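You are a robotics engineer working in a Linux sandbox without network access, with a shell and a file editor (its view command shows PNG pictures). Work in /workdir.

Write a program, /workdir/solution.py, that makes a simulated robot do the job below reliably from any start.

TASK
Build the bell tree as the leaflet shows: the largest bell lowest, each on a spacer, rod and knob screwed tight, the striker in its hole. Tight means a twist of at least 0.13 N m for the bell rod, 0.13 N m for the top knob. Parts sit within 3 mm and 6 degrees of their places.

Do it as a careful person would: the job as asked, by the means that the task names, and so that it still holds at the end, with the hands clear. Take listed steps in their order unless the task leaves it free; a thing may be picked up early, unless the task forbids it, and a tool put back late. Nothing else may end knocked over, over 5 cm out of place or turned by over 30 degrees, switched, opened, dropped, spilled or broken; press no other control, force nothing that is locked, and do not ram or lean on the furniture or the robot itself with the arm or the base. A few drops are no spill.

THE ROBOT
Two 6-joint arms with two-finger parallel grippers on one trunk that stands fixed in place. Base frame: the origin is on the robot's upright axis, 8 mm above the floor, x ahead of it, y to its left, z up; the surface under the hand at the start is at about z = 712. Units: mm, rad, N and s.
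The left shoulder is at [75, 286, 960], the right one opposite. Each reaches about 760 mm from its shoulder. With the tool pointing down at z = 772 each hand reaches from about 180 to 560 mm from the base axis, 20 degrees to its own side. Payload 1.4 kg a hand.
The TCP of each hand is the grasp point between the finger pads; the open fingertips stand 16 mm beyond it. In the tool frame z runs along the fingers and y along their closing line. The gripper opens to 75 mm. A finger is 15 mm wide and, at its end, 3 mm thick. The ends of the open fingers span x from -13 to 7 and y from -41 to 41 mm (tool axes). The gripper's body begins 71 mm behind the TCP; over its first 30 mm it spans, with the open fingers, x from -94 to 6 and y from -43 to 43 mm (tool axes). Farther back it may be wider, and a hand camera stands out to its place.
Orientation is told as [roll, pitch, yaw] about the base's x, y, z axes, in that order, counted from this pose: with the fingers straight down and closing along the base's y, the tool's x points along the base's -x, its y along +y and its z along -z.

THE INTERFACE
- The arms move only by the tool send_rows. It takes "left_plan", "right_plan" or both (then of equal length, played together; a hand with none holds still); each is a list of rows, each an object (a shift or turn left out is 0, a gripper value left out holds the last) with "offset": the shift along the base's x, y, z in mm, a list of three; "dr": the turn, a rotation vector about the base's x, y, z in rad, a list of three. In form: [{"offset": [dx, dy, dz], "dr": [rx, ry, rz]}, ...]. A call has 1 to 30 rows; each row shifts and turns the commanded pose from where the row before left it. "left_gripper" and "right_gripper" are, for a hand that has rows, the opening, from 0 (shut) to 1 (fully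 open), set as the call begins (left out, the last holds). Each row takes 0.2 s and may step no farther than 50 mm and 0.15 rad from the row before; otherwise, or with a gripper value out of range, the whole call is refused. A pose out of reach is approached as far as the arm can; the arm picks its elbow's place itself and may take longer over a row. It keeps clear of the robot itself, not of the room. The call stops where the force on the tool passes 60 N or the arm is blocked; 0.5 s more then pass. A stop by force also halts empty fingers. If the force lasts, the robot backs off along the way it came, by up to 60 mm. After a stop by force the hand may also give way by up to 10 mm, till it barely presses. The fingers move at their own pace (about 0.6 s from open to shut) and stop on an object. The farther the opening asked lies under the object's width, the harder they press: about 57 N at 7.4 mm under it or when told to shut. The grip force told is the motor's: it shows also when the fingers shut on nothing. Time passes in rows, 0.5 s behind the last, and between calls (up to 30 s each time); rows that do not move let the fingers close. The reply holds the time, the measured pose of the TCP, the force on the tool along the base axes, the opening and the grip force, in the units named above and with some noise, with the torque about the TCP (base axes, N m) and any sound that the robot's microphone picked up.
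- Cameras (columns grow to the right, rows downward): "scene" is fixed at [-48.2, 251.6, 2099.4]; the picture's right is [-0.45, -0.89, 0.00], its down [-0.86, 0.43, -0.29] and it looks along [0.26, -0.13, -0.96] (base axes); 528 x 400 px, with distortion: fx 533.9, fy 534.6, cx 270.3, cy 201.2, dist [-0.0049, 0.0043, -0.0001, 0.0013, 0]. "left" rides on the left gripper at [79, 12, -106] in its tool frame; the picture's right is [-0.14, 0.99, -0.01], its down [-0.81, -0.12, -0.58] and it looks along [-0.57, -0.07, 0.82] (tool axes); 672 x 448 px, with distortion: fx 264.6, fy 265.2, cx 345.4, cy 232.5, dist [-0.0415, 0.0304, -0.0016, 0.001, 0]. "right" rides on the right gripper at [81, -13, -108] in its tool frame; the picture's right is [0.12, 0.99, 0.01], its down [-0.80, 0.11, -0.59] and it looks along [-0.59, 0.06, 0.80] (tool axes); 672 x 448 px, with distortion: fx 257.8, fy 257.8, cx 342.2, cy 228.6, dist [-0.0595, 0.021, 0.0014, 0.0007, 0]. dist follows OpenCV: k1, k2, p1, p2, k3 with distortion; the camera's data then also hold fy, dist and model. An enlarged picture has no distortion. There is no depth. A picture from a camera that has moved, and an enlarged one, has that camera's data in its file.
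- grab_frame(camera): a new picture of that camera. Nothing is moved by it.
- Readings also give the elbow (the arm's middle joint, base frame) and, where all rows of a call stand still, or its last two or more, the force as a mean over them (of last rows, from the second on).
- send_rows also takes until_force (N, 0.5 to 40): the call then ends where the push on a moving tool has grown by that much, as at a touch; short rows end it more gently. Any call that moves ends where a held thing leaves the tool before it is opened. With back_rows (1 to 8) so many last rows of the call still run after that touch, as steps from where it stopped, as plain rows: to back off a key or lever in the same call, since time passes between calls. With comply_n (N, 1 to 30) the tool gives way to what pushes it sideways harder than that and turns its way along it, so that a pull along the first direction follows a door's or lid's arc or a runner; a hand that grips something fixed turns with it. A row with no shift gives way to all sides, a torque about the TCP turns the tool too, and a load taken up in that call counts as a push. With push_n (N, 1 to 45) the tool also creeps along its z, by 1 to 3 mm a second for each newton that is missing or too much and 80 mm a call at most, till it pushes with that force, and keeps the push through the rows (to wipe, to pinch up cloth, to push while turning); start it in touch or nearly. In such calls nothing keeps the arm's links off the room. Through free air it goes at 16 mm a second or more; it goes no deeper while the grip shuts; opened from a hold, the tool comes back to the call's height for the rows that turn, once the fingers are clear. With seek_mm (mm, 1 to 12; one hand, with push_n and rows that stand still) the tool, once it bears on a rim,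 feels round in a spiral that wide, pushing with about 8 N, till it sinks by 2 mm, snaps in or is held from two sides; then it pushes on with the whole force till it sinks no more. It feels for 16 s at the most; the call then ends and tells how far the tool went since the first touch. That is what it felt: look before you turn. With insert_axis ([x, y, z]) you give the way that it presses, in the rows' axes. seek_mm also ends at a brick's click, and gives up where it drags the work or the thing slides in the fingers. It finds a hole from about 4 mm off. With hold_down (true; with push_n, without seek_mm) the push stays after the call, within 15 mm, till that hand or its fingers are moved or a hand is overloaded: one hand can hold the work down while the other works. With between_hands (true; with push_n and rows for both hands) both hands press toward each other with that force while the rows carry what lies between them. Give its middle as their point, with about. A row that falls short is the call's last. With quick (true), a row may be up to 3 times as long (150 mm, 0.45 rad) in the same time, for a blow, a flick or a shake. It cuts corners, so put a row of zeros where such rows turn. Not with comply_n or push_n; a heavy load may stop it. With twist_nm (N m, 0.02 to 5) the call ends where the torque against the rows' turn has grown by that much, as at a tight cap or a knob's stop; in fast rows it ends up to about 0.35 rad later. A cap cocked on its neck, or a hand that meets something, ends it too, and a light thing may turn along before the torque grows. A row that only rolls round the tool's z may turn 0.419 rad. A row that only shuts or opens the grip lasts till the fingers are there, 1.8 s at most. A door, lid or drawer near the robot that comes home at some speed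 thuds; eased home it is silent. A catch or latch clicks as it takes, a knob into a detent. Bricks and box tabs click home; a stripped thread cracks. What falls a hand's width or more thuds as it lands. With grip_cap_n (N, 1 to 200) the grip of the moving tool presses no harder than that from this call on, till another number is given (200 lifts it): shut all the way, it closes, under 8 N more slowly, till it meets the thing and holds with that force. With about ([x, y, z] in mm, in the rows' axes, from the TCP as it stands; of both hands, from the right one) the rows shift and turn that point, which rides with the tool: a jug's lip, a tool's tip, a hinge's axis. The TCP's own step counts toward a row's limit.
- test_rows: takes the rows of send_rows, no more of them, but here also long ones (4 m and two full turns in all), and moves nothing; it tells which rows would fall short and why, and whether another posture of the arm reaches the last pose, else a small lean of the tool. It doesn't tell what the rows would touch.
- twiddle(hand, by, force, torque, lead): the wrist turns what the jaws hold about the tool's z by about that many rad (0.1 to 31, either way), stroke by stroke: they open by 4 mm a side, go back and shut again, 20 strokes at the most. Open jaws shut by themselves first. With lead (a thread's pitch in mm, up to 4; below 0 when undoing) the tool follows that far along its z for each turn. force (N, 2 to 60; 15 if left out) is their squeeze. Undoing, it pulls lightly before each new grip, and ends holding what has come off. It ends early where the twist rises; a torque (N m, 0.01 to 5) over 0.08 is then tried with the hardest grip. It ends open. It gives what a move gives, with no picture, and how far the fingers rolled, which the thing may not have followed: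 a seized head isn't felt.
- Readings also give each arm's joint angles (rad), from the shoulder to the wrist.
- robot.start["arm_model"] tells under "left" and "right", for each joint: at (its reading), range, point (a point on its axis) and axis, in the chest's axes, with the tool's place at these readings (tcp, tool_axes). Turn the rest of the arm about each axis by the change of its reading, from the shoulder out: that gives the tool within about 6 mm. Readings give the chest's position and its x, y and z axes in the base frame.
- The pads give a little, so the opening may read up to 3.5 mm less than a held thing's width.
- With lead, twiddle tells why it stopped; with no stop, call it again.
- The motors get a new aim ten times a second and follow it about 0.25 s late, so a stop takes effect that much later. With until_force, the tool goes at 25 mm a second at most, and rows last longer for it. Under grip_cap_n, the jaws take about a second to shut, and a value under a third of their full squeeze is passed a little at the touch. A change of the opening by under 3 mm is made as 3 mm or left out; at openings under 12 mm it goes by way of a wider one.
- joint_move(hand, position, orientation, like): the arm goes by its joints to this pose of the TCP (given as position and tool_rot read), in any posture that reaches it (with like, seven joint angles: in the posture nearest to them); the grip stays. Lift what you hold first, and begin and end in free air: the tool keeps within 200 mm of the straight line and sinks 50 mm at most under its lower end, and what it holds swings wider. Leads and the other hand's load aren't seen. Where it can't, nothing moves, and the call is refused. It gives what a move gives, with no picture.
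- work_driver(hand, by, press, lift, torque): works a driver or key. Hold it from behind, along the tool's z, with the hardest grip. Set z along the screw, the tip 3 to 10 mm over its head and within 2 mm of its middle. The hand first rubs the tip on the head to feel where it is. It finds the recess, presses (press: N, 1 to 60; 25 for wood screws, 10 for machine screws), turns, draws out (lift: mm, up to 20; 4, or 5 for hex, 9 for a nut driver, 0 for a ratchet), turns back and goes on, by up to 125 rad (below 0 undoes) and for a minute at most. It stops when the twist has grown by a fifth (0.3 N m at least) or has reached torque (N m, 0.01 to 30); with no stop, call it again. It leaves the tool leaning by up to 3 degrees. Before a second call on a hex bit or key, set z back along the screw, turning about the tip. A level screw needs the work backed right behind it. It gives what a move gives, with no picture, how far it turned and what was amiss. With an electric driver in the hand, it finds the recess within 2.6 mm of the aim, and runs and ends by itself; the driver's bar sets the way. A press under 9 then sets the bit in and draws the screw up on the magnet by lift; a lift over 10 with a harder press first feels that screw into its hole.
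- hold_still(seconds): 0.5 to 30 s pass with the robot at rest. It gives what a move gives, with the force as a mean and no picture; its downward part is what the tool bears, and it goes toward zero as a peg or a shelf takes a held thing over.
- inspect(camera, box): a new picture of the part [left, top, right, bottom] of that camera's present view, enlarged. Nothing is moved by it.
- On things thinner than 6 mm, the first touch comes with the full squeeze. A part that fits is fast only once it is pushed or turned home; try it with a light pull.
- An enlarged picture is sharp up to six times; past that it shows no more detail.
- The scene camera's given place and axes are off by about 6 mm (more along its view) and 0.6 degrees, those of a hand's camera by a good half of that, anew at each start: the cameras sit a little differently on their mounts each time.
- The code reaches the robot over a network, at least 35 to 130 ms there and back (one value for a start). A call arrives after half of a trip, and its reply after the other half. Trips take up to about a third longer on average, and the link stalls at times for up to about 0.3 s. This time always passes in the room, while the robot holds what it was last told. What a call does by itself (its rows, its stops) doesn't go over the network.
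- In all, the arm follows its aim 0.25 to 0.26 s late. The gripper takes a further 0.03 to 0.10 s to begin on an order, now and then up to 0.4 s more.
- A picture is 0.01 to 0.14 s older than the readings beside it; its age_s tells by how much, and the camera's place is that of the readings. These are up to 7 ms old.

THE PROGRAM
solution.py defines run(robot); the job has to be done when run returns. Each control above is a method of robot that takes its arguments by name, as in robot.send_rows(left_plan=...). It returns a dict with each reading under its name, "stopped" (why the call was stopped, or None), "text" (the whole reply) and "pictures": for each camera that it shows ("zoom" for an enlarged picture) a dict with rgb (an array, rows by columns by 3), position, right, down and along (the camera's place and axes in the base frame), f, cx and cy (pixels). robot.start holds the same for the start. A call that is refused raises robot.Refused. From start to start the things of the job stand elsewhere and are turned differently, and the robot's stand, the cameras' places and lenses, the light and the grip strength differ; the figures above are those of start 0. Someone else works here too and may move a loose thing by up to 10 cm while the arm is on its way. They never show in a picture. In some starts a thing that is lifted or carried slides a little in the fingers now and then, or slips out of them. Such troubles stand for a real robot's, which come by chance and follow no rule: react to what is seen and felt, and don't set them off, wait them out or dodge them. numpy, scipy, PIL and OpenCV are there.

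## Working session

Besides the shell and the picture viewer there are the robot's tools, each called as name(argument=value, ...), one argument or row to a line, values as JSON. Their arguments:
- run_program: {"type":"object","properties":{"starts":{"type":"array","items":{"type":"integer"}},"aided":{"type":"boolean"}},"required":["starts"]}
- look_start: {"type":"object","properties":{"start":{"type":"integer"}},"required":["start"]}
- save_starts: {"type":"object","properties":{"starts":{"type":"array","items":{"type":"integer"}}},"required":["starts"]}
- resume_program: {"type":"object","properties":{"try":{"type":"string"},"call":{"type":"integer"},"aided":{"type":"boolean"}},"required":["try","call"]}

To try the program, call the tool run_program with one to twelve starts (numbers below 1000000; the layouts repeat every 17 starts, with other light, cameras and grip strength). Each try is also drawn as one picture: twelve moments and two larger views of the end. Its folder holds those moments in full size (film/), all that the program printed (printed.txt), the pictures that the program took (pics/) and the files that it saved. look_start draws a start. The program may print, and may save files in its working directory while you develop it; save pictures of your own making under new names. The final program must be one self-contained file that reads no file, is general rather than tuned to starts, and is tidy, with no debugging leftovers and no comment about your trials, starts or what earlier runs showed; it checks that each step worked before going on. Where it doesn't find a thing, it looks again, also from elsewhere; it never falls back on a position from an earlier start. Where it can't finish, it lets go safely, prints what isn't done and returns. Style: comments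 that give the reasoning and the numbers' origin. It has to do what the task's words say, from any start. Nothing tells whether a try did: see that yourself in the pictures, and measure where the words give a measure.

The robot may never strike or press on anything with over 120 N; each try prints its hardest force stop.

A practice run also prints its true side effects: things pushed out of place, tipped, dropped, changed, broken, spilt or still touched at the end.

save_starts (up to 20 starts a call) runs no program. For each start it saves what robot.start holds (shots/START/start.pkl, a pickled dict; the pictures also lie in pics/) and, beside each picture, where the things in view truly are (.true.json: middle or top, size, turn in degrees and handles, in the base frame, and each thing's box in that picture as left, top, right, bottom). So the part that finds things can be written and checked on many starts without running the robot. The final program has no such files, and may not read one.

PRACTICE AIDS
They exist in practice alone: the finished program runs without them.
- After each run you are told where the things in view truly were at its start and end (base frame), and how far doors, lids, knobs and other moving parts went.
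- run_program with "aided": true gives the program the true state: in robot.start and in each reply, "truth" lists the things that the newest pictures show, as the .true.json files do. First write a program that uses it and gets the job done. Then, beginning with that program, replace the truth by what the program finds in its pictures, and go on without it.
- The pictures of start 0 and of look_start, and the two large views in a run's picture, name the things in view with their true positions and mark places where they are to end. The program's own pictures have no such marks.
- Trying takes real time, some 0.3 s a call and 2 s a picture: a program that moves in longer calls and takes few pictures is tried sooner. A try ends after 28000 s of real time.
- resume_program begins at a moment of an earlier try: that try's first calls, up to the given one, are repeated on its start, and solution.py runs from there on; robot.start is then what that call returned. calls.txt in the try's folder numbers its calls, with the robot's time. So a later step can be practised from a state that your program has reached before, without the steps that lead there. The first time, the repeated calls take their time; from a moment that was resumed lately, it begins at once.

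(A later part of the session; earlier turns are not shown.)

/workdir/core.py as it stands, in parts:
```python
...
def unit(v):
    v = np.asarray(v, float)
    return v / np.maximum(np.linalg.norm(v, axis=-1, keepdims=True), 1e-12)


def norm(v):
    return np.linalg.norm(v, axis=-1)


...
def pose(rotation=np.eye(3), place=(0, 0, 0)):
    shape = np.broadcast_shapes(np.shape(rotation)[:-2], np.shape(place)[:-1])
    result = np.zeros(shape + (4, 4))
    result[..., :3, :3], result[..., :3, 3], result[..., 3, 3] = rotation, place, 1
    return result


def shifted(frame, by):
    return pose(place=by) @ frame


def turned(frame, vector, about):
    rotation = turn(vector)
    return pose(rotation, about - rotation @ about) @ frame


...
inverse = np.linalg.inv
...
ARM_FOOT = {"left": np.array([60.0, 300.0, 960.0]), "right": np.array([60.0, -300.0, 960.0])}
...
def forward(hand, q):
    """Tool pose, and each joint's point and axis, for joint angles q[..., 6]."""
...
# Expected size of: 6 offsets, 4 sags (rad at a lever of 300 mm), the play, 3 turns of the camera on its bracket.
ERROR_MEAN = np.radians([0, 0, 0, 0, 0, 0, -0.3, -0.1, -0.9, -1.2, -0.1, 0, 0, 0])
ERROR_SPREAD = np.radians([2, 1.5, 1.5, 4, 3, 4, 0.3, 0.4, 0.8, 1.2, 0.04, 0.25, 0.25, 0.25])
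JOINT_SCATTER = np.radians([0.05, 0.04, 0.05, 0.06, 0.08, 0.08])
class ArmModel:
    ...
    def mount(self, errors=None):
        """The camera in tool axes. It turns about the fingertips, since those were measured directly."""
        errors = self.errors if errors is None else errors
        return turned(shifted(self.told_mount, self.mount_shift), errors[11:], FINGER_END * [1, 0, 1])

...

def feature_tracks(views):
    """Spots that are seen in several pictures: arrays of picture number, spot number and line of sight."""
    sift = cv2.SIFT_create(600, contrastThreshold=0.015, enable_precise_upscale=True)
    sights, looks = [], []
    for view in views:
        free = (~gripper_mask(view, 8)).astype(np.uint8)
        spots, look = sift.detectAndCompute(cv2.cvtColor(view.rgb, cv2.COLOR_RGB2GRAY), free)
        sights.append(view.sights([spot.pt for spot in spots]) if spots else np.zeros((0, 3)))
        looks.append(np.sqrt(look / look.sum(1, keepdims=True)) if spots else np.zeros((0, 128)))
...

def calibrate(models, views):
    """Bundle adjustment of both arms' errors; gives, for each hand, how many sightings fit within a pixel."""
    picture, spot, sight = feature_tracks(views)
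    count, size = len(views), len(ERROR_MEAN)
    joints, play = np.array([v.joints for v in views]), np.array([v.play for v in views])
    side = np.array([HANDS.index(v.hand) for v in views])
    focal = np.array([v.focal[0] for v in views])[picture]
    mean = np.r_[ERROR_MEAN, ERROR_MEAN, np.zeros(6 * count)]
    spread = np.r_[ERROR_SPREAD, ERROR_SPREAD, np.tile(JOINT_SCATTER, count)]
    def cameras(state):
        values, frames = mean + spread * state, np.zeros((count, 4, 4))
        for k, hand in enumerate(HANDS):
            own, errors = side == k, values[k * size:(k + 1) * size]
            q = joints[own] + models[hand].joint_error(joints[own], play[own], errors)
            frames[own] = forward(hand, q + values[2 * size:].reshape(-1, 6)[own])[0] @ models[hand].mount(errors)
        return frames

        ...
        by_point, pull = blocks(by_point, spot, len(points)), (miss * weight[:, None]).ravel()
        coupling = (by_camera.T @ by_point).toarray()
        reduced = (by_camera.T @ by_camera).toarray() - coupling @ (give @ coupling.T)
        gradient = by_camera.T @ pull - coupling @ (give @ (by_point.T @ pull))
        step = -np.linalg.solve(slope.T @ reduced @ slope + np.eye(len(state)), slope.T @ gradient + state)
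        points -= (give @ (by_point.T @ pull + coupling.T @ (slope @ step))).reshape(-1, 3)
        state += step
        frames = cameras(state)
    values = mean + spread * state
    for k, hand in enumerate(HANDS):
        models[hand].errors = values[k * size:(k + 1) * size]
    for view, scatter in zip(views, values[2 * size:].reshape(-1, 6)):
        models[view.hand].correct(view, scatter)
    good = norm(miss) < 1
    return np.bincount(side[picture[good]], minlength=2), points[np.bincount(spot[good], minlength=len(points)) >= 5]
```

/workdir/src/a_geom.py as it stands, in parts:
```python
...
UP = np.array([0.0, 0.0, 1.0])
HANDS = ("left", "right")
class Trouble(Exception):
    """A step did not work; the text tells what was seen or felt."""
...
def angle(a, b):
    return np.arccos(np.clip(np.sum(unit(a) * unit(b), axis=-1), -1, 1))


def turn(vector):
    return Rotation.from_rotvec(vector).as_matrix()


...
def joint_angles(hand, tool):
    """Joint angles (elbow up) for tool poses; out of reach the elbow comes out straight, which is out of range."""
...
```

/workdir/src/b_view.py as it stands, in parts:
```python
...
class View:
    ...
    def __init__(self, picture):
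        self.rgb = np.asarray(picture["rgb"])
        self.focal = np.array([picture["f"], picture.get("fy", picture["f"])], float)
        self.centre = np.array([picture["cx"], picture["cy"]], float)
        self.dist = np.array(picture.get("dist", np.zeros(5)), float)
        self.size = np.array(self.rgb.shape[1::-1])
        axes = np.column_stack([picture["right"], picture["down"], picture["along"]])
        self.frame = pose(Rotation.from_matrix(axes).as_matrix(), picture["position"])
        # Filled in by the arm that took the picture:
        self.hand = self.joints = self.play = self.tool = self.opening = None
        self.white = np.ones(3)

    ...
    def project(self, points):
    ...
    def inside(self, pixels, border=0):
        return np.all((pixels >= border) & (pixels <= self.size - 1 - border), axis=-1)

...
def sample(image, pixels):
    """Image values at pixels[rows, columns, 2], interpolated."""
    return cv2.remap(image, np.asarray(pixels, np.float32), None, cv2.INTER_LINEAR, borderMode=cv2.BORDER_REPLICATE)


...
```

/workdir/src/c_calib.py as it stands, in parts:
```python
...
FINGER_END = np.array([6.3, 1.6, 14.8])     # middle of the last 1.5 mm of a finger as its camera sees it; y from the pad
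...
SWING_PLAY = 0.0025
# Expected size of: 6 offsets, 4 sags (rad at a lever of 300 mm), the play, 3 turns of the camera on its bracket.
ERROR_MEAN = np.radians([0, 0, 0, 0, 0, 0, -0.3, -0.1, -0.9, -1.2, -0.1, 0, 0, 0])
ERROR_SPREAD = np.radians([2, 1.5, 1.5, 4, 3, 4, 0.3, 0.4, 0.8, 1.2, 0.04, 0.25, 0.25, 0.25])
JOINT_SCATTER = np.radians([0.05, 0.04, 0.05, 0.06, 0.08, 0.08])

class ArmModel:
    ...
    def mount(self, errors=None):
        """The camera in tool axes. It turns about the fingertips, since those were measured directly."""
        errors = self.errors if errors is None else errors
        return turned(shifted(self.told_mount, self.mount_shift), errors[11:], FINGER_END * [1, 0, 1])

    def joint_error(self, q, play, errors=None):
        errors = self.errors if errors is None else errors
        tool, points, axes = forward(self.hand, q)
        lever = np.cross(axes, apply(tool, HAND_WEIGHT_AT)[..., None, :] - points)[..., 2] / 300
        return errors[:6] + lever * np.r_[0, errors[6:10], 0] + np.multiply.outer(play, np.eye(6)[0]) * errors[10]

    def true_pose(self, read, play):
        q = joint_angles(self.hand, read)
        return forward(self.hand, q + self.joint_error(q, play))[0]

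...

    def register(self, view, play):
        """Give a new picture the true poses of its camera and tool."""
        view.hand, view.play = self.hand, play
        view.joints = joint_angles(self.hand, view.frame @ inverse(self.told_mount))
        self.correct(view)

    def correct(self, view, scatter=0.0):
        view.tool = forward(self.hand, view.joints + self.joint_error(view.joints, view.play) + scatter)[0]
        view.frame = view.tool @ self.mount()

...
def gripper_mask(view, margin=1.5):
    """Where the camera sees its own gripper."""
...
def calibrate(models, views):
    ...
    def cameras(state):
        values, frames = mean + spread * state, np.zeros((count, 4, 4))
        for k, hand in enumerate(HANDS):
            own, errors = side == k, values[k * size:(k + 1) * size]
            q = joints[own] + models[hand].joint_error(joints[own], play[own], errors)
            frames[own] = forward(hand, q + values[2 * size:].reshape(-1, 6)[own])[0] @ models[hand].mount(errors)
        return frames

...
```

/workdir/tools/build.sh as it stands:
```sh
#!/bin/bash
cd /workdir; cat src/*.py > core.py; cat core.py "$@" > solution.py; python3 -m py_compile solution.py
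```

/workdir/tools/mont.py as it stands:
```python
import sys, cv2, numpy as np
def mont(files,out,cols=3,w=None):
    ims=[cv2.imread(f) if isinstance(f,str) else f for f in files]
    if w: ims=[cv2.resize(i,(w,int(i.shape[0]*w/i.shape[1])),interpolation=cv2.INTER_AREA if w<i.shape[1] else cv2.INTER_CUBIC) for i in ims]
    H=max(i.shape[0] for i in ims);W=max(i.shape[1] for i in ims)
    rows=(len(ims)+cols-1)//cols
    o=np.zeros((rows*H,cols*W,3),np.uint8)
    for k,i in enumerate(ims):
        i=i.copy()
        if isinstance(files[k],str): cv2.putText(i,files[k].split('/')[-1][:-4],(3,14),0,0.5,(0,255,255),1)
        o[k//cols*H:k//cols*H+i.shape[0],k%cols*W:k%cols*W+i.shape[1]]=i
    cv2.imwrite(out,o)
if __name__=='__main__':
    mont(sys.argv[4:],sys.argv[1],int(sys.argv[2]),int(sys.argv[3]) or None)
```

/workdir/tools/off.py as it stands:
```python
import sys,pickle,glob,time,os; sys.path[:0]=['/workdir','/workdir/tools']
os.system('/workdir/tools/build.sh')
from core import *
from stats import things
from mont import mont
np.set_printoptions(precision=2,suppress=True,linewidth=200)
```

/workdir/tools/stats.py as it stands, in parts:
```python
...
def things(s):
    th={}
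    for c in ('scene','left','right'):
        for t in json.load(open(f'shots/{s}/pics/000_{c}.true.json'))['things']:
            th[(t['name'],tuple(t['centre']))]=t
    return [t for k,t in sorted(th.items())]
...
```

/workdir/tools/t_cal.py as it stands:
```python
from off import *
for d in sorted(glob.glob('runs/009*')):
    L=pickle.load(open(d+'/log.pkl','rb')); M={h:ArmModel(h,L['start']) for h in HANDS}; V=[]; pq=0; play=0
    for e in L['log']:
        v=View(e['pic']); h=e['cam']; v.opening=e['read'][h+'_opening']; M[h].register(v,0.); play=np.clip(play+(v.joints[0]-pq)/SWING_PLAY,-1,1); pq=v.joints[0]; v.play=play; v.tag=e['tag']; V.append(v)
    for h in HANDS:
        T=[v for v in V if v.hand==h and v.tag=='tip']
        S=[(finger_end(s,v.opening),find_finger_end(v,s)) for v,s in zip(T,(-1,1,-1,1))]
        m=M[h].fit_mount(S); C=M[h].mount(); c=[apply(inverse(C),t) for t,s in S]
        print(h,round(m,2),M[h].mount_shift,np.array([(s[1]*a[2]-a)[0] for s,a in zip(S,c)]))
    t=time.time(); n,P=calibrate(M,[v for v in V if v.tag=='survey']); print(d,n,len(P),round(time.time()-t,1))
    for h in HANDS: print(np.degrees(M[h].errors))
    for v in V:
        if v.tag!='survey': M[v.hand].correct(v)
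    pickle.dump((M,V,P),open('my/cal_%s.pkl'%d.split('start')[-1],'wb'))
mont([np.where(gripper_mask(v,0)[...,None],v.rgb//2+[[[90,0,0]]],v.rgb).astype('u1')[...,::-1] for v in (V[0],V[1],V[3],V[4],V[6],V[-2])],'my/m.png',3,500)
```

```bash
cd /workdir; sed -i 's|self.centre = np.array(\[picture\["cx"\], picture\["cy"\]\], float)|self.centre = np.array([picture["cx"], picture["cy"]]) - 0.5      # cx and cy count from the first pixel'"'"'s corner|' src/b_view.py; python3 tools/t_cal.py | grep -v '^[lr][ei]'
cat > tools/t_ortho.py <<'E'
from off import *
ims=[];zs=[]
for s in (0,3,9,10,15):
    M,V,P=pickle.load(open(f'my/cal_{s}.pkl','rb')); th=things(s); z=[t for t in th if t['name']=='bell rod'][0]['foot_top_z'][0]
    X,Y=np.meshgrid(np.arange(760,120,-1.5),np.arange(700,-600,-1.5),indexing='ij'); G=np.stack([X,Y,0*X+z+5],-1); A=[]
    for v in V:
        if v.tag!='survey':
            if v.tag not in('f','tip') : zs.append(cv2.resize(v.rgb[74:374,186:486,::-1],None,fx=.5,fy=.5,interpolation=cv2.INTER_AREA))
            continue
        u=v.project(G); ok=v.inside(u)&(sample(gripper_mask(v).astype('u1'),u)==0)&(angle(G-v.place,-UP)<.95); a=sample(v.rgb,u).astype('f4'); a[~ok]=np.nan; A.append(a)
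    im=np.nan_to_num(np.nanmedian(A,0)).astype('u1')[...,::-1].copy()
    for t in th: cv2.circle(im,(round((700-t['centre'][1])/1.5),round((760-t['centre'][0])/1.5)),1,(255,0,255),-1)
    ims.append(im)
mont(ims[:4],'my/m.png',2); mont(zs[::3][:50],'my/m2.png',10)
E
python3 tools/t_ortho.py 2>/dev/null
```

```text
runs/009_start0 [1691 1893] 368 5.0
[ 0.97  0.16  0.04  2.79 -1.94 -1.53 -0.32  0.02 -1.3  -3.86 -0.09 -0.27 -0.25 -0.07]
[ 1.24  0.17 -0.7  -0.63 -0.78 -0.56 -0.23 -0.22 -1.12 -2.63 -0.1  -0.14  0.12  0.14]
runs/009_start10 [2532 2337] 450 5.5
[-0.24  0.22  0.48 -1.59  0.34  0.56 -0.41  0.06 -1.27 -3.94 -0.09 -0.05 -0.16  0.03]
[-1.42  0.13  0.37 -0.31 -2.63 -0.28 -0.41 -0.08 -1.   -2.41 -0.1   0.14 -0.36 -0.09]
runs/009_start15 [2477 2257] 456 5.1
[-1.76 -0.15 -0.26 -2.15  0.7  -0.15 -0.3  -0.11 -1.18 -2.54 -0.09  0.2  -0.27 -0.07]
[-2.57 -0.13  0.42  2.52 -1.04 -4.27 -0.46  0.1  -1.7  -3.9  -0.12  0.12 -0.08  0.16]
runs/009_start3 [2193 2230] 441 5.2
[ 0.58  0.34  0.33  1.08 -1.89 -0.97 -0.27 -0.06 -1.32 -2.32 -0.09  0.04 -0.21  0.18]
[ 0.86  0.39  0.08 -1.01 -0.09  2.3  -0.33  0.02 -1.11 -3.39 -0.11  0.11 -0.2   0.08]
runs/009_start9 [2005 2131] 401 5.3
[ 1.06  0.36  0.39 -0.82  2.22 -1.03 -0.36  0.01 -1.05 -3.41 -0.12  0.16 -0.22  0.08]
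[ 0.73  0.59 -0.32 -0.87  2.31  2.03 -0.34 -0.05 -1.   -2.13 -0.1   0.08 -0.01  0.02]
```

View /workdir/my/m.png

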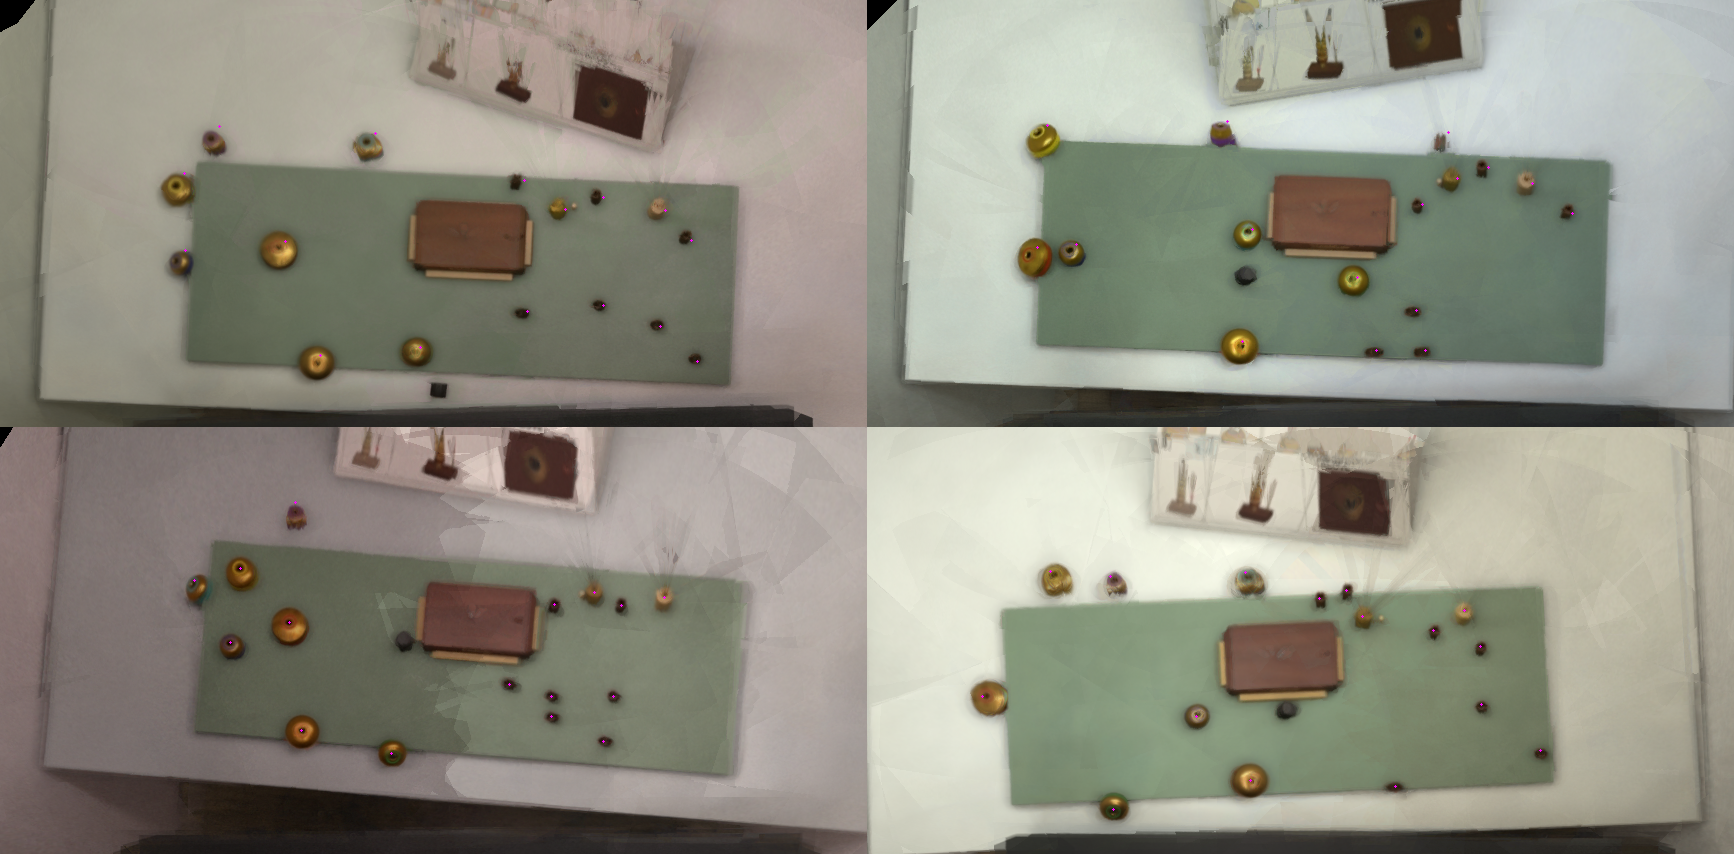

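View /workdir/my/m2.png

```text
The path /workdir/my/m2.png does not exist. Please provide a valid path.
```

```bash
cd /workdir
cat > tools/t_g.py <<'E'
from off import *
import core
src=open('core.py').read(); src=src[src.index('def calibrate'):]; src=src[:src.index('    values = mean + spread * state\n    for k')]+"    return np.log1p(2*norm(miss)**2/.49).sum()/2+state@state, (mean+spread*state)[:2*size].reshape(2,-1),(spread*np.sqrt(np.diag(inverse(slope.T @ reduced @ slope + np.eye(len(state))))))[:2*size].reshape(2,-1)\n"
src=src.replace("frames[own] = forward(hand, q + values[2 * size:].reshape(-1, 6)[own])[0] @ models[hand].mount(errors)",
"T,P,A=forward(hand, q + values[2 * size:].reshape(-1, 6)[own]+errors[25:31]*(q-q.mean(0))); T[:,:3,3]+=sum(errors[22+i]*unit(P[:,i+2]-P[:,i+1]) for i in range(3)); frames[own] = turned(shifted(T,errors[14:17]),np.r_[errors[17:19],0],ARM_FOOT[hand]) @ pose(place=errors[19:22])@ models[hand].mount(errors[:14])")
for s in map(int,sys.argv[1:]):
    M,V,P=pickle.load(open(f'my/cal_{s}.pkl','rb')); V=[v for v in V if v.tag=='survey']; tr=feature_tracks(V)
    for name,sl,sg in (('none',slice(0,0),0),('base',slice(14,17),4),('btilt',slice(17,19),.01),('flange',slice(19,22),4),('links',slice(22,25),2),('gain',slice(25,31),.01)):
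        ns=dict(vars(core)); ns['feature_tracks']=lambda v:tr; ns['ERROR_MEAN']=np.r_[ERROR_MEAN,np.zeros(17)]; sp=np.r_[ERROR_SPREAD,np.full(17,1e-6)]; sp[sl]=sg; ns['ERROR_SPREAD']=sp; exec(src,ns); c,x,sd=ns['calibrate'](M,V); k=1 if sg>1 else 57.3
        print(s,name,round(c,1),'j1',x[:,0]*57.3,sd[:,0]*57.3,x[0,sl]*k,x[1,sl]*k,'+-',sd[0,sl]*k)
E
OMP_NUM_THREADS=1 python3 tools/t_g.py 0 9 > my/a.txt & sleep 2; OMP_NUM_THREADS=1 python3 tools/t_g.py 3 10; wait; cat my/a.txt
```

```text
3 none 3463.5 j1 [0.56 0.84] [0.08 0.07] [] [] +- []
3 base 3456.5 j1 [0.41 0.79] [0.5 0.5] [0.46 0.72 1.96] [-0.46 -0.72 -1.96] +- [3.84 2.86 2.92]
3 btilt 3446.4 j1 [0.55 0.83] [0.08 0.07] [-0.1  -0.25] [-0.06  0.25] +- [0.16 0.41]
3 flange 3443.5 j1 [0.55 0.94] [0.09 0.09] [-0.9  -0.33 -1.91] [-0.75 -0.01  0.39] +- [0.33 0.33 0.73]
3 links 3455.3 j1 [0.57 0.8 ] [0.08 0.08] [ 0.8   0.96 -1.01] [0.19 0.39 0.72] +- [0.52 0.74 0.8 ]
3 gain 3445.5 j1 [0.68 0.91] [0.1 0.1] [ 0.18  0.28  0.09 -0.16 -0.2   0.02] [ 0.01  0.02  0.1   0.17 -0.43  0.02] +- [0.07 0.2  0.13 0.19 0.2  0.04]
10 none 4399.3 j1 [-0.25 -1.42] [0.08 0.08] [] [] +- []
10 base 4381.3 j1 [-0.29 -1.18] [0.5 0.5] [-0.56  2.2  -1.63] [ 0.56 -2.2   1.63] +- [3.85 2.87 2.94]
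10 btilt 4384.8 j1 [-0.18 -1.37] [0.08 0.08] [0.09 0.26] [-0.07 -0.26] +- [0.17 0.41]
10 flange 4380.6 j1 [-0.34 -1.39] [0.09 0.09] [-1.12 -0.23 -0.56] [-0.65  0.31 -2.46] +- [0.36 0.35 0.84]
10 links 4396.7 j1 [-0.24 -1.41] [0.09 0.09] [-0.64  0.01  0.14] [ 0.2  -0.02 -0.9 ] +- [0.6  0.82 0.99]
10 gain 4383.0 j1 [-0.26 -1.43] [0.11 0.11] [ 0.06  0.02 -0.11 -0.   -0.49  0.04] [ 0.1   0.2  -0.02 -0.24 -0.25  0.01] +- [0.07 0.22 0.14 0.21 0.2  0.04]
0 none 3541.1 j1 [0.97 1.21] [0.08 0.09] [] [] +- []
0 base 3526.3 j1 [0.77 1.22] [0.51 0.51] [ 0.76  1.21 -3.2 ] [-0.76 -1.21  3.2 ] +- [3.85 2.88 2.94]
0 btilt 3526.6 j1 [1.04 1.33] [0.09 0.09] [0.41 0.19] [ 0.4  -0.19] +- [0.17 0.41]
0 flange 3526.6 j1 [0.8 1.2] [0.09 0.1 ] [-0.89  0.11  0.36] [-0.58 -0.38 -3.38] +- [0.44 0.4  0.95]
0 links 3532.6 j1 [1.   1.25] [0.09 0.1 ] [-0.74 -0.29  0.99] [ 0.58  0.77 -1.57] +- [0.59 0.96 1.07]
0 gain 3525.5 j1 [0.9  1.19] [0.12 0.12] [-0.01 -0.1  -0.08  0.14 -0.48  0.03] [ 0.11  0.08 -0.03 -0.3  -0.32  0.03] +- [0.08 0.22 0.15 0.21 0.2  0.04]
9 none 3357.4 j1 [1.07 0.72] [0.09 0.09] [] [] +- []
9 base 3353.8 j1 [0.91 0.67] [0.5 0.5] [ 0.6   0.87 -0.97] [-0.6  -0.87  0.97] +- [3.85 2.87 2.95]
9 btilt 3349.0 j1 [1.1  0.74] [0.09 0.09] [-0.05  0.2 ] [-0.04 -0.2 ] +- [0.17 0.41]
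9 flange 3349.8 j1 [0.97 0.71] [0.1 0.1] [-0.87 -0.4  -0.2 ] [-0.49 -0.02 -1.91] +- [0.4  0.37 0.89]
9 links 3355.5 j1 [1.09 0.71] [0.09 0.09] [0.41 0.02 0.54] [ 0.09  0.8  -0.98] +- [0.62 0.87 0.98]
9 gain 3349.7 j1 [1.02 0.65] [0.12 0.11] [-0.    0.12  0.12  0.12 -0.43 -0.  ] [ 0.08  0.11 -0.01 -0.15 -0.19 -0.01] +- [0.07 0.22 0.15 0.21 0.2  0.04]
```

```bash
cd /workdir; python3 - <<'E'
s=open('src/c_calib.py').read()
a=s.index("# Expected size of: 6 offsets"); b=s.index("JOINT_SCATTER")
s=s[:a]+'''# Expected size of: 6 offsets, 4 sags (at a lever of 300 mm), the play, 3 turns of the camera on its bracket,
# 2 tilts and 3 shifts of the arm's foot.
ERROR_MEAN = np.r_[np.radians([0, 0, 0, 0, 0, 0, -0.35, -0.05, -1.2, -3, -0.1, 0, 0, 0, 0, 0]), 0, 0, 0]
ERROR_SPREAD = np.r_[np.radians([2, 1, 1, 4, 3, 4, 0.2, 0.25, 0.6, 1.3, 0.04, 0.25, 0.25, 0.25, 0.25, 0.25]), 3, 3, 3]
'''+s[b:]
s=s.replace("errors[11:], FINGER_END","errors[11:14], FINGER_END")
a=s.index("    def true_pose"); b=s.index("    def register")
s=s[:a]+'''    def foot(self, errors=None):
        errors = self.errors if errors is None else errors
        return turned(pose(place=errors[16:]), np.r_[errors[14:16], 0], ARM_FOOT[self.hand])

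    def true_pose(self, q, play=0.0, errors=None):
        """Where the tool is when the joints read q. play is -1 or 1 after a swing one way or the other."""
        return self.foot(errors) @ forward(self.hand, q + self.joint_error(q, play, errors))[0]

    def read_joints(self, true):
        """What the joints read when the tool truly has this pose."""
        q = joint_angles(self.hand, inverse(self.foot()) @ true)
        return q - self.joint_error(q - self.joint_error(q, 0.0), 0.0)

'''+s[b:]
s=s.replace("view.tool = forward(self.hand, view.joints + self.joint_error(view.joints, view.play) + scatter)[0]","view.tool = self.true_pose(view.joints + scatter, view.play)")
s=s.replace("""            q = joints[own] + models[hand].joint_error(joints[own], play[own], errors)
            frames[own] = forward(hand, q + values[2 * size:].reshape(-1, 6)[own])[0] @ models[hand].mount(errors)
""","""            q = joints[own] + values[2 * size:].reshape(-1, 6)[own]
            frames[own] = models[hand].true_pose(q, play[own], errors) @ models[hand].mount(errors)
""")
open('src/c_calib.py','w').write(s)
E
python3 tools/t_cal.py | grep runs
cat > src/e_survey.py <<'E'


# ------------------------------------------------------- survey of the table
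# Each picture is sorted by colour into mat, table and things. A spot in space holds a thing if nearly all the
# pictures that show it agree, which drops the leaflet's drawings, the floor and the arms.

CELL = 2.0
GRID_X, GRID_Y = np.arange(130, 790, CELL), np.arange(-600, 760, CELL)
GRID_Z = np.arange(696, 800, 4.0)      # the table's top is near 712, give or take the robot's stand


def white_of(views):
    """A camera's colour cast, from the brightest of what it sees: the white table and walls."""
    casts = []
    for view in views:
        rgb = view.rgb[::4, ::4].reshape(-1, 3).astype(float)
        rgb = rgb[rgb.max(1) < 250]
        casts.append(np.median(rgb[rgb.sum(1) >= np.percentile(rgb.sum(1), 70)], axis=0))
    return np.median(np.array(casts) / np.mean(casts, axis=1, keepdims=True), axis=0)


def colour_classes(view):
    """Masks of what is neither mat nor table, of the green mat, and of brown wood."""
    rgb = cv2.GaussianBlur(view.rgb.astype(np.float32), (0, 0), 0.7) / view.white
    red, green, blue = np.moveaxis(np.log(rgb + 8), -1, 0)
    grey = rgb.mean(2)
    reddish, yellowish = red - green, (red + green) / 2 - blue
    dark = grey < 0.36 * np.percentile(grey, 85)
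    coloured = (reddish > 0.13) | (reddish < -0.42) | (yellowish > 0.27) | (yellowish < -0.2)
    mat = ~coloured & ~dark & (reddish < -0.085)
    wood = (reddish > 0.18) & (green - blue < 0.9 * reddish) & (grey < 0.62 * np.percentile(grey, 85))
    return np.stack([coloured | dark, mat, wood], -1)


def agreement(views):
    """For each grid cell [z, x, y] and colour class, the share of the pictures that show that class there."""
    votes = np.zeros((len(GRID_Z), len(GRID_X), len(GRID_Y), 4), np.float32)
    # The projection is smooth: it is worked out for every tenth cell and interpolated between them.
    coarse_x, coarse_y = (axis[0] + CELL * (np.arange(-10, len(axis) + 10, 10) + 4.5) for axis in (GRID_X, GRID_Y))
    for view in views:
        free = ~gripper_mask(view, 2)
        free[[0, -1]] = free[:, [0, -1]] = False
        layers = (np.dstack([colour_classes(view), free]) & free[..., None]).astype(np.float32)
        for level, z in enumerate(GRID_Z):
            points = np.stack(np.meshgrid(coarse_x, coarse_y, [z], indexing="ij"), -1)[:, :, 0]
            steepness = unit(view.place - points)[..., 2:] ** 2     # flat views show a thing's neighbours over it
            fine = cv2.resize(np.dstack([view.project(points), steepness]).astype(np.float32), None, fx=10, fy=10)
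            fine = fine[10:10 + len(GRID_X), 10:10 + len(GRID_Y)]
            votes[level] += sample(layers, fine[..., :2]) * fine[..., 2:]
    return votes[..., :3] / np.maximum(votes[..., 3:], 1.0)


class Slab:
    """A level rectangular block: the pose of its top's middle (y along its length) and its half sizes."""

    def __init__(self, frame, half):
        self.frame, self.half = frame, np.array(half, float)

    @property
    def top(self):
        return self.frame[2, 3]

    def local(self, points):
        return (points - self.frame[:3, 3]) @ self.frame[:3, :3]

    def beyond(self, points):
        """How far points lie outside the rectangle, seen from above (below 0 within it)."""
        return (np.abs(self.local(points)[..., :2]) - self.half).max(-1)


def largest_slab(shares, what):
    """The largest patch of a colour class, at the height where the pictures agree best on its outline."""
    found = []
    for z, share in zip(GRID_Z, shares):
        patch = cv2.morphologyEx((share > 0.5).astype(np.uint8), cv2.MORPH_OPEN, np.ones((15, 15)))
        outlines = cv2.findContours(patch, cv2.RETR_EXTERNAL, cv2.CHAIN_APPROX_NONE)[0]
        if outlines:
            outline = max(outlines, key=cv2.contourArea)
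            slope = np.hypot(*np.gradient(share))[outline[:, 0, 1], outline[:, 0, 0]]
            found.append((slope.mean() * cv2.contourArea(outline), z, outline[:, 0, ::-1].astype(np.float32)))
    if not found:
        raise Trouble(f"the {what} is not in the pictures")
    _, z, outline = max(found, key=lambda item: item[0])
    middle, size, degrees = cv2.minAreaRect(outline)
    yaw = (np.radians(degrees + 90 * (size[0] > size[1])) + np.pi / 2) % np.pi - np.pi / 2
    place = [GRID_X[0] + CELL * middle[0], GRID_Y[0] + CELL * middle[1], z]
    return Slab(pose(turn(UP * yaw), place), np.sort(size) * CELL / 2)


def lumps(shares, allowed):
    """Middles and rough radii of the things on the table. allowed(points) tells where to look."""
    points = np.moveaxis(np.stack(np.meshgrid(GRID_X, GRID_Y, GRID_Z, indexing="ij"), -1), 2, 0)
    solid = ndimage.gaussian_filter(shares, (0.5, 0.7, 0.7)) > 0.7
    solid[solid] = allowed(points[solid])
    depth = CELL * np.array([cv2.distanceTransform(ndimage.binary_fill_holes(level).astype(np.uint8), cv2.DIST_L2, 5)
                             for level in solid])
    smooth = ndimage.gaussian_filter(depth, (1.2, 1, 1))
    points, depth, smooth = points[depth > 0], depth[depth > 0], smooth[depth > 0]
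    found = []
    while len(smooth) and smooth.max() > 1.8:
        best = smooth.argmax()
        found.append((points[best], depth[best]))
        smooth[norm((points - points[best])[:, :2]) < 1.15 * depth[best] + 7] = 0
    return found
E
cat > tools/t_surv.py <<'E'
from off import *
ims=[]
for s in (0,3,9,10,15):
    M,V,P=pickle.load(open(f'my/cal_{s}.pkl','rb')); th=things(s); z=[t for t in th if t['name']=='bell rod'][0]['foot_top_z'][0]
    V=[v for v in V if v.tag=='survey']; t0=time.time()
    for h in HANDS:
        w=white_of([v for v in V if v.hand==h])
        for v in V:
            if v.hand==h: v.white=w
    A=agreement(V); mat=largest_slab(A[...,1],'mat'); base=largest_slab(A[...,2],'base')
    print(s,z,'mat',mat.frame[:3,3],mat.half,np.degrees(mat.frame[1,0]).round(1),'base',base.frame[:3,3],base.half,np.degrees(base.frame[1,0]).round(1))
    Ls=lumps(A[...,0],lambda p:(base.beyond(p)>10)&(mat.beyond(p)<110)); print(round(time.time()-t0,1))
    out=[]
    for p,r in Ls:
        t=min(th,key=lambda t:norm((p-t['centre'])[:2])); e=p-t['centre']
        out.append(f"{t['name'].replace('bell ','').replace('wooden ','')[:4]} {r:.0f} {e.astype(int).tolist()}" if norm(e[:2])<20 else f'?? {r:.0f} {p.astype(int).tolist()}')
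    print('; '.join(out))
    im=(255*A[...,0].max(0)).astype('u1'); im=np.dstack([im,np.maximum(im,(90*A[8,...,1]).astype('u1')),im])
    for p,r in Ls: cv2.circle(im,(int((p[1]-GRID_Y[0])/2),int((p[0]-GRID_X[0])/2)),int(r/2),(0,0,255),1)
    ims.append(im[::-1,::-1].copy())
mont(ims[:4],'my/m.png',2)
E
python3 tools/t_surv.py
```

```text
runs/009_start0 [1692 1894] 367 5.5
runs/009_start10 [2531 2337] 450 5.9
runs/009_start15 [2478 2263] 458 5.6
runs/009_start3 [2198 2233] 441 5.8
runs/009_start9 [2008 2132] 401 5.8
0 726.0 mat [352.16   5.87 720.  ] [150.76 409.58] -2.6 base [400.08  -4.97 744.  ] [45.41 79.13] -2.1
5.1
?? 38 [130, -388, 796]; ?? 37 [130, -336, 796]; ?? 36 [130, -286, 796]; ?? 34 [130, -236, 796]; ?? 34 [568, -220, 772]; ?? 32 [130, -188, 796]; ?? 30 [130, -144, 796]; ?? 30 [130, 322, 796]; ?? 28 [130, -102, 796]; ?? 26 [130, -62, 796]; ?? 26 [130, -24, 796]; ?? 26 [130, 280, 796]; red  26 [-12, 12, -11]; ?? 26 [130, 20, 796]; ?? 24 [130, 58, 796]; oran 25 [-11, 6, -7]; ?? 24 [130, 364, 764]; ?? 23 [130, 242, 796]; ?? 22 [130, 100, 796]; ?? 22 [130, 134, 796]; ?? 22 [130, 172, 796]; ?? 22 [130, 206, 796]; gree 22 [-8, 6, -7]; ?? 22 [484, 438, 716]; ?? 20 [130, 400, 796]; ?? 18 [130, 430, 796]; ?? 16 [588, -178, 744]; ?? 16 [130, -440, 796]; blue 15 [-17, 10, -8]; ?? 14 [556, 386, 716]; rod 13 [-1, 11, -90]; stri 11 [1, 11, -60]; ?? 10 [174, 42, 720]; ?? 8 [592, -260, 756]; ?? 10 [466, 18, 696]; ?? 10 [464, -4, 696]; ?? 10 [466, 38, 696]; teal 11 [-8, 17, -17]; ?? 8 [130, 458, 796]; ?? 8 [462, -24, 696]; ?? 8 [460, -54, 696]; ?? 8 [452, 432, 760]; spac 7 [3, 4, -3]; spac 7 [4, 9, -7]; spac 7 [0, 11, -7]; ?? 6 [156, -432, 788]; ?? 6 [464, 58, 696]; spac 6 [-4, 12, -3]; spac 6 [-4, 8, -3]; spac 6 [0, 7, -7]; spac 6 [1, 6, -3]; ?? 7 [532, 150, 728]; ?? 6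 [458, -72, 696]; ?? 4 [534, -188, 796]; ?? 6 [536, 374, 736]; ?? 4 [562, -174, 768]; ?? 4 [130, -466, 776]; ?? 4 [342, -2, 784]; ?? 4 [526, -200, 796]; ?? 4 [342, -16, 788]; ?? 4 [522, -224, 796]; ?? 4 [578, 394, 696]; ?? 4 [604, -70, 748]; ?? 3 [460, 416, 744]; ?? 4 [342, 10, 796]; ?? 4 [342, 22, 796]; ?? 4 [340, -38, 792]; ?? 4 [344, 36, 784]
3 741.0 mat [386.    15.01 732.  ] [157.58 428.86] -2.3 base [436.87   3.03 756.  ] [50.27 85.43] -1.5
4.9
?? 48 [130, 258, 796]; ?? 36 [130, -288, 796]; ?? 36 [130, -400, 796]; ?? 36 [130, -350, 796]; ?? 34 [130, 194, 704]; ?? 34 [130, -238, 796]; ?? 32 [130, 144, 704]; ?? 32 [130, 100, 704]; ?? 30 [130, -192, 796]; ?? 29 [130, 56, 704]; ?? 28 [130, -450, 784]; ?? 28 [130, -150, 796]; ?? 26 [130, -110, 796]; ?? 26 [156, 344, 796]; ?? 26 [130, -70, 796]; ?? 28 [130, 2, 708]; oran 26 [-6, 4, -6]; red  26 [-11, 7, -15]; ?? 24 [156, 394, 796]; gree 23 [-4, 7, -10]; yell 22 [-13, 10, -12]; ?? 17 [164, 472, 744]; ?? 16 [162, 500, 720]; ?? 16 [164, 444, 752]; ?? 16 [160, 538, 696]; blue 16 [-14, 9, -14]; teal 17 [-8, 6, -18]; ?? 15 [130, -490, 756]; ?? 14 [168, 308, 796]; ?? 16 [634, -112, 796]; purp 15 [-9, 10, -10]; ?? 14 [510, 26, 696]; ?? 14 [510, 2, 696]; rod 13 [-1, 9, -97]; ?? 14 [512, 50, 696]; ?? 13 [510, -22, 696]; ?? 12 [506, -50, 696]; stri 12 [-2, 10, -66]; ?? 11 [590, 454, 696]; ?? 11 [358, 416, 796]; ?? 10 [144, 428, 796]; ?? 9 [146, -36, 796]; ?? 10 [638, -138, 796]; ?? 10 [394, 418, 696]; ?? 8 [530, 426, 764]; teal 9 [10, -14, -54]; ?? 10 [644, 16, 756]; spac 8 [3, 6, -11]; spac 7 [-3, 5, -7]; ?? 6 [504, 72, 696]; ?? 8 [370, 6, 788]; ?? 7 [640, -158, 796]; spac 7 [-1, 9, -11]; spac 7 [-3, 4, -3]; spac 7 [-2, 7, -11]; spac 7 [-3, 6, -7]; ?? 7 [372, 68, 796]; ?? 6 [372, -12, 796]; ?? 6 [372, 32, 796]; ?? 6 [500, -70, 696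]; ?? 6 [410, 472, 696]; spac 6 [0, 9, -10]; ?? 4 [354, 394, 796]; ?? 6 [372, 46, 796]; ?? 6 [176, 558, 728]; ?? 4 [178, 520, 744]; ?? 6 [342, 138, 736]; ?? 4 [138, 446, 796]; ?? 4 [372, -38, 796]; ?? 4 [160, 28, 748]; ?? 4 [546, 164, 752]; ?? 4 [594, 176, 712]; ?? 4 [470, -172, 768]; ?? 4 [372, -60, 796]; ?? 3 [168, 166, 796]; ?? 4 [140, 458, 768]; ?? 4 [646, 128, 744]; ?? 4 [396, 104, 768]; ?? 2 [178, 422, 764]; ?? 3 [416, 456, 696]; ?? 2 [514, -180, 716]; ?? 2 [374, -26, 796]; ?? 2 [160, -24, 748]; ?? 3 [340, 124, 740]; ?? 2 [160, -46, 756]
9 724.0 mat [420.7   -4.05 716.  ] [148.74 406.08] -4.7 base [469.9  -18.22 732.  ] [48.65 81.42] -4.9
4.7
?? 36 [130, -420, 796]; ?? 30 [642, -104, 784]; red  28 [-1, 1, -13]; oran 26 [-2, -1, -13]; yell 24 [-1, 2, -17]; ?? 22 [158, -296, 784]; ?? 22 [154, -344, 796]; ?? 20 [130, -470, 760]; ?? 20 [160, -262, 784]; ?? 20 [162, -228, 796]; ?? 20 [164, -198, 796]; gree 20 [1, -1, -9]; ?? 18 [166, -168, 740]; ?? 18 [196, 218, 720]; ?? 18 [200, 266, 720]; ?? 18 [168, -124, 728]; ?? 18 [204, 316, 716]; ?? 18 [194, 190, 716]; ?? 18 [176, -30, 720]; ?? 18 [172, -80, 720]; ?? 18 [188, 116, 716]; ?? 18 [192, 162, 716]; ?? 18 [184, 70, 712]; ?? 18 [180, 20, 716]; ?? 17 [206, 344, 708]; ?? 16 [154, -378, 796]; blue 17 [-1, 1, -17]; purp 15 [-2, 0, -16]; rod 12 [0, -1, -96]; stri 12 [-1, 0, -66]; teal 13 [-4, -1, -20]; ?? 10 [404, 2, 796]; ?? 10 [406, 28, 796]; ?? 10 [660, -142, 744]; ?? 10 [402, -22, 796]; ?? 8 [400, -42, 796]; ?? 8 [400, -68, 796]; ?? 8 [410, 48, 780]; ?? 8 [666, -70, 744]; ?? 8 [518, 324, 748]; ?? 6 [214, 290, 716]; ?? 6 [162, -54, 696]; ?? 6 [166, -4, 696]; ?? 6 [190, -6, 720]; ?? 6 [186, -56, 720]; ?? 6 [170, 46, 696]; ?? 6 [190, 292, 696]; ?? 6 [194, 44, 708]; spac 7 [0, -1, -14]; spac 7 [-1, -1, -10]; ?? 6 [530, -58, 696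]; ?? 6 [532, -34, 696]; ?? 6 [534, -14, 696]; ?? 6 [538, 34, 696]; ?? 6 [536, 10, 696]; spac 6 [1, -1, -10]; ?? 6 [528, -78, 696]; spac 6 [-1, -3, -10]; ?? 6 [504, 404, 732]; spac 6 [-1, -2, -10]; spac 6 [-1, -1, -10]; spac 6 [-2, -1, -6]; ?? 6 [432, 94, 724]; ?? 4 [622, 252, 724]; ?? 4 [194, 368, 696]; ?? 4 [214, 242, 720]; ?? 4 [582, 350, 696]; ?? 3 [430, 252, 764]; ?? 6 [678, 36, 744]; ?? 3 [416, 338, 748]; ?? 3 [492, -186, 748]; ?? 2 [174, 140, 696]; ?? 2 [170, 94, 696]; ?? 2 [182, 242, 696]; ?? 2 [206, 138, 716]; ?? 2 [202, 92, 712]; ?? 3 [214, 370, 696]
10 735.0 mat [362.33  88.28 728.  ] [150.13 409.22] 2.7 base [411.23  79.79 748.  ] [47.87 81.75] 2.5
4.5
?? 41 [130, -336, 796]; ?? 38 [130, -280, 796]; ?? 34 [130, 388, 796]; ?? 34 [130, -228, 796]; ?? 34 [130, 320, 796]; ?? 34 [130, 272, 796]; ?? 32 [130, 224, 796]; ?? 33 [130, -404, 796]; ?? 32 [130, 154, 796]; ?? 32 [130, -178, 796]; ?? 32 [130, 84, 796]; ?? 31 [130, 2, 796]; ?? 30 [130, -48, 796]; ?? 30 [130, -134, 796]; ?? 30 [130, -92, 796]; ?? 30 [598, -30, 788]; oran 25 [0, 0, -8]; red  25 [2, 1, -7]; yell 22 [2, -1, -15]; ?? 21 [130, 436, 796]; gree 20 [1, 3, -12]; ?? 14 [146, 42, 796]; purp 14 [1, -1, -11]; ?? 13 [618, -68, 740]; rod 13 [-1, -1, -96]; stri 12 [-4, -1, -66]; ?? 10 [130, 468, 792]; ?? 10 [616, 8, 748]; ?? 10 [480, 42, 696]; ?? 10 [478, 70, 696]; ?? 10 [476, 114, 696]; blue 8 [-3, 6, -20]; teal 7 [5, 1, -35]; ?? 8 [476, 90, 696]; ?? 8 [474, 134, 696]; teal 8 [-11, -3, -15]; spac 7 [-4, -2, -9]; spac 7 [-3, -1, -9]; spac 7 [-2, -3, -13]; ?? 6 [476, 22, 696]; spac 6 [-2, -1, -9]; spac 6 [0, -2, -13]; spac 6 [-2, 0, -5]; ?? 6 [350, 56, 796]; ?? 6 [348, 80, 796]; ?? 6 [348, 100, 796]; ?? 6 [330, 72, 732]; ?? 6 [338, 498, 772]; spac 6 [-2, -2, -13]; ?? 4 [160, 424, 796]; blue 6 [-1, -12, -12];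 ?? 6 [346, 118, 796]; ?? 4 [158, 190, 796]; ?? 4 [576, 436, 696]; ?? 4 [470, 150, 696]; ?? 4 [158, 120, 796]; ?? 4 [348, 132, 796]; ?? 6 [616, 110, 752]; teal 4 [1, -15, -15]; ?? 4 [352, 42, 796]; blue 3 [11, -4, -20]; blue 3 [-15, -6, -4]; teal 3 [-5, 13, -15]; ?? 2 [516, 412, 740]; ?? 4 [130, 488, 776]; ?? 2 [162, 354, 796]; ?? 2 [570, 446, 696]
15 739.0 mat [425.   6. 728.] [155. 422.] 0.0 base [475.  -4. 752.] [51. 84.] 0.0
4.9
red  28 [0, -11, -8]; oran 25 [14, -11, -13]; ?? 24 [666, -168, 796]; yell 24 [2, -17, -12]; ?? 22 [182, 294, 796]; gree 21 [5, -8, -8]; ?? 20 [180, 254, 788]; ?? 20 [180, 224, 784]; ?? 20 [180, -294, 788]; ?? 20 [180, -264, 764]; ?? 20 [180, -234, 776]; ?? 20 [180, -326, 796]; ?? 20 [180, 166, 740]; ?? 20 [180, -356, 756]; ?? 20 [180, -204, 796]; ?? 20 [180, 136, 740]; ?? 20 [180, 328, 732]; ?? 18 [178, 90, 728]; ?? 18 [178, -174, 732]; ?? 18 [178, -146, 732]; ?? 18 [178, -94, 732]; ?? 18 [178, -66, 732]; ?? 18 [178, -38, 732]; ?? 18 [178, -10, 732]; ?? 18 [178, 18, 732]; ?? 18 [178, 46, 732]; ?? 18 [178, -386, 712]; ?? 17 [672, -204, 796]; spac 16 [-11, 6, -52]; ?? 16 [550, -4, 696]; ?? 16 [550, 26, 696]; blue 16 [11, -10, -16]; ?? 15 [608, 4, 728]; ?? 14 [548, 52, 696]; rod 13 [-7, -17, -94]; ?? 12 [546, -66, 696]; ?? 11 [172, 358, 696]; ?? 12 [534, -292, 744]; ?? 10 [188, -120, 728]; ?? 13 [676, -34, 756]; ?? 8 [168, -120, 696]; ?? 8 [168, 194, 696]; ?? 8 [192, 194, 748]; ?? 10 [404, -22, 796]; ?? 10 [404, 10, 796]; ?? 8 [406, 30, 796]; ?? 8 [606, 94, 696]; ?? 8 [186, -414, 704]; ?? 8 [168, 384, 796]; ?? 8 [168, 402, 796]; spac 8 [-13, -15, -4]; ?? 7 [500, -378, 740]; ?? 7 [564, -366, 740]; spac 7 [-13, -14, -8]; ?? 8 [670, 82, 744]; ?? 6 [168, 420, 796]; spac 7 [-13, -11, -4]; ?? 6 [408, -42, 796]; ?? 6 [408, 48, 796]; ?? 6 [582, -168, 740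]; ?? 6 [166, 434, 792]; ?? 7 [556, 446, 736]; teal 7 [15, -8, -21]; ?? 6 [684, -56, 748]; ?? 6 [654, -34, 772]; ?? 4 [410, -56, 796]; ?? 4 [538, 76, 768]; ?? 4 [370, 432, 772]; ?? 4 [430, 470, 696]; ?? 4 [570, 438, 736]; ?? 3 [684, -228, 772]; ?? 6 [654, 76, 756]; ?? 4 [634, 2, 704]; ?? 4 [284, 10, 740]; ?? 4 [164, 448, 796]; ?? 3 [192, 356, 704]; ?? 4 [686, 76, 728]; ?? 4 [166, -412, 696]; ?? 4 [194, 382, 796]; ?? 4 [540, 446, 752]; ?? 2 [196, 68, 732]; ?? 3 [364, 442, 772]; ?? 4 [188, -444, 696]; ?? 3 [410, 62, 796]; ?? 4 [676, 66, 736]; ?? 2 [382, 374, 772]
```

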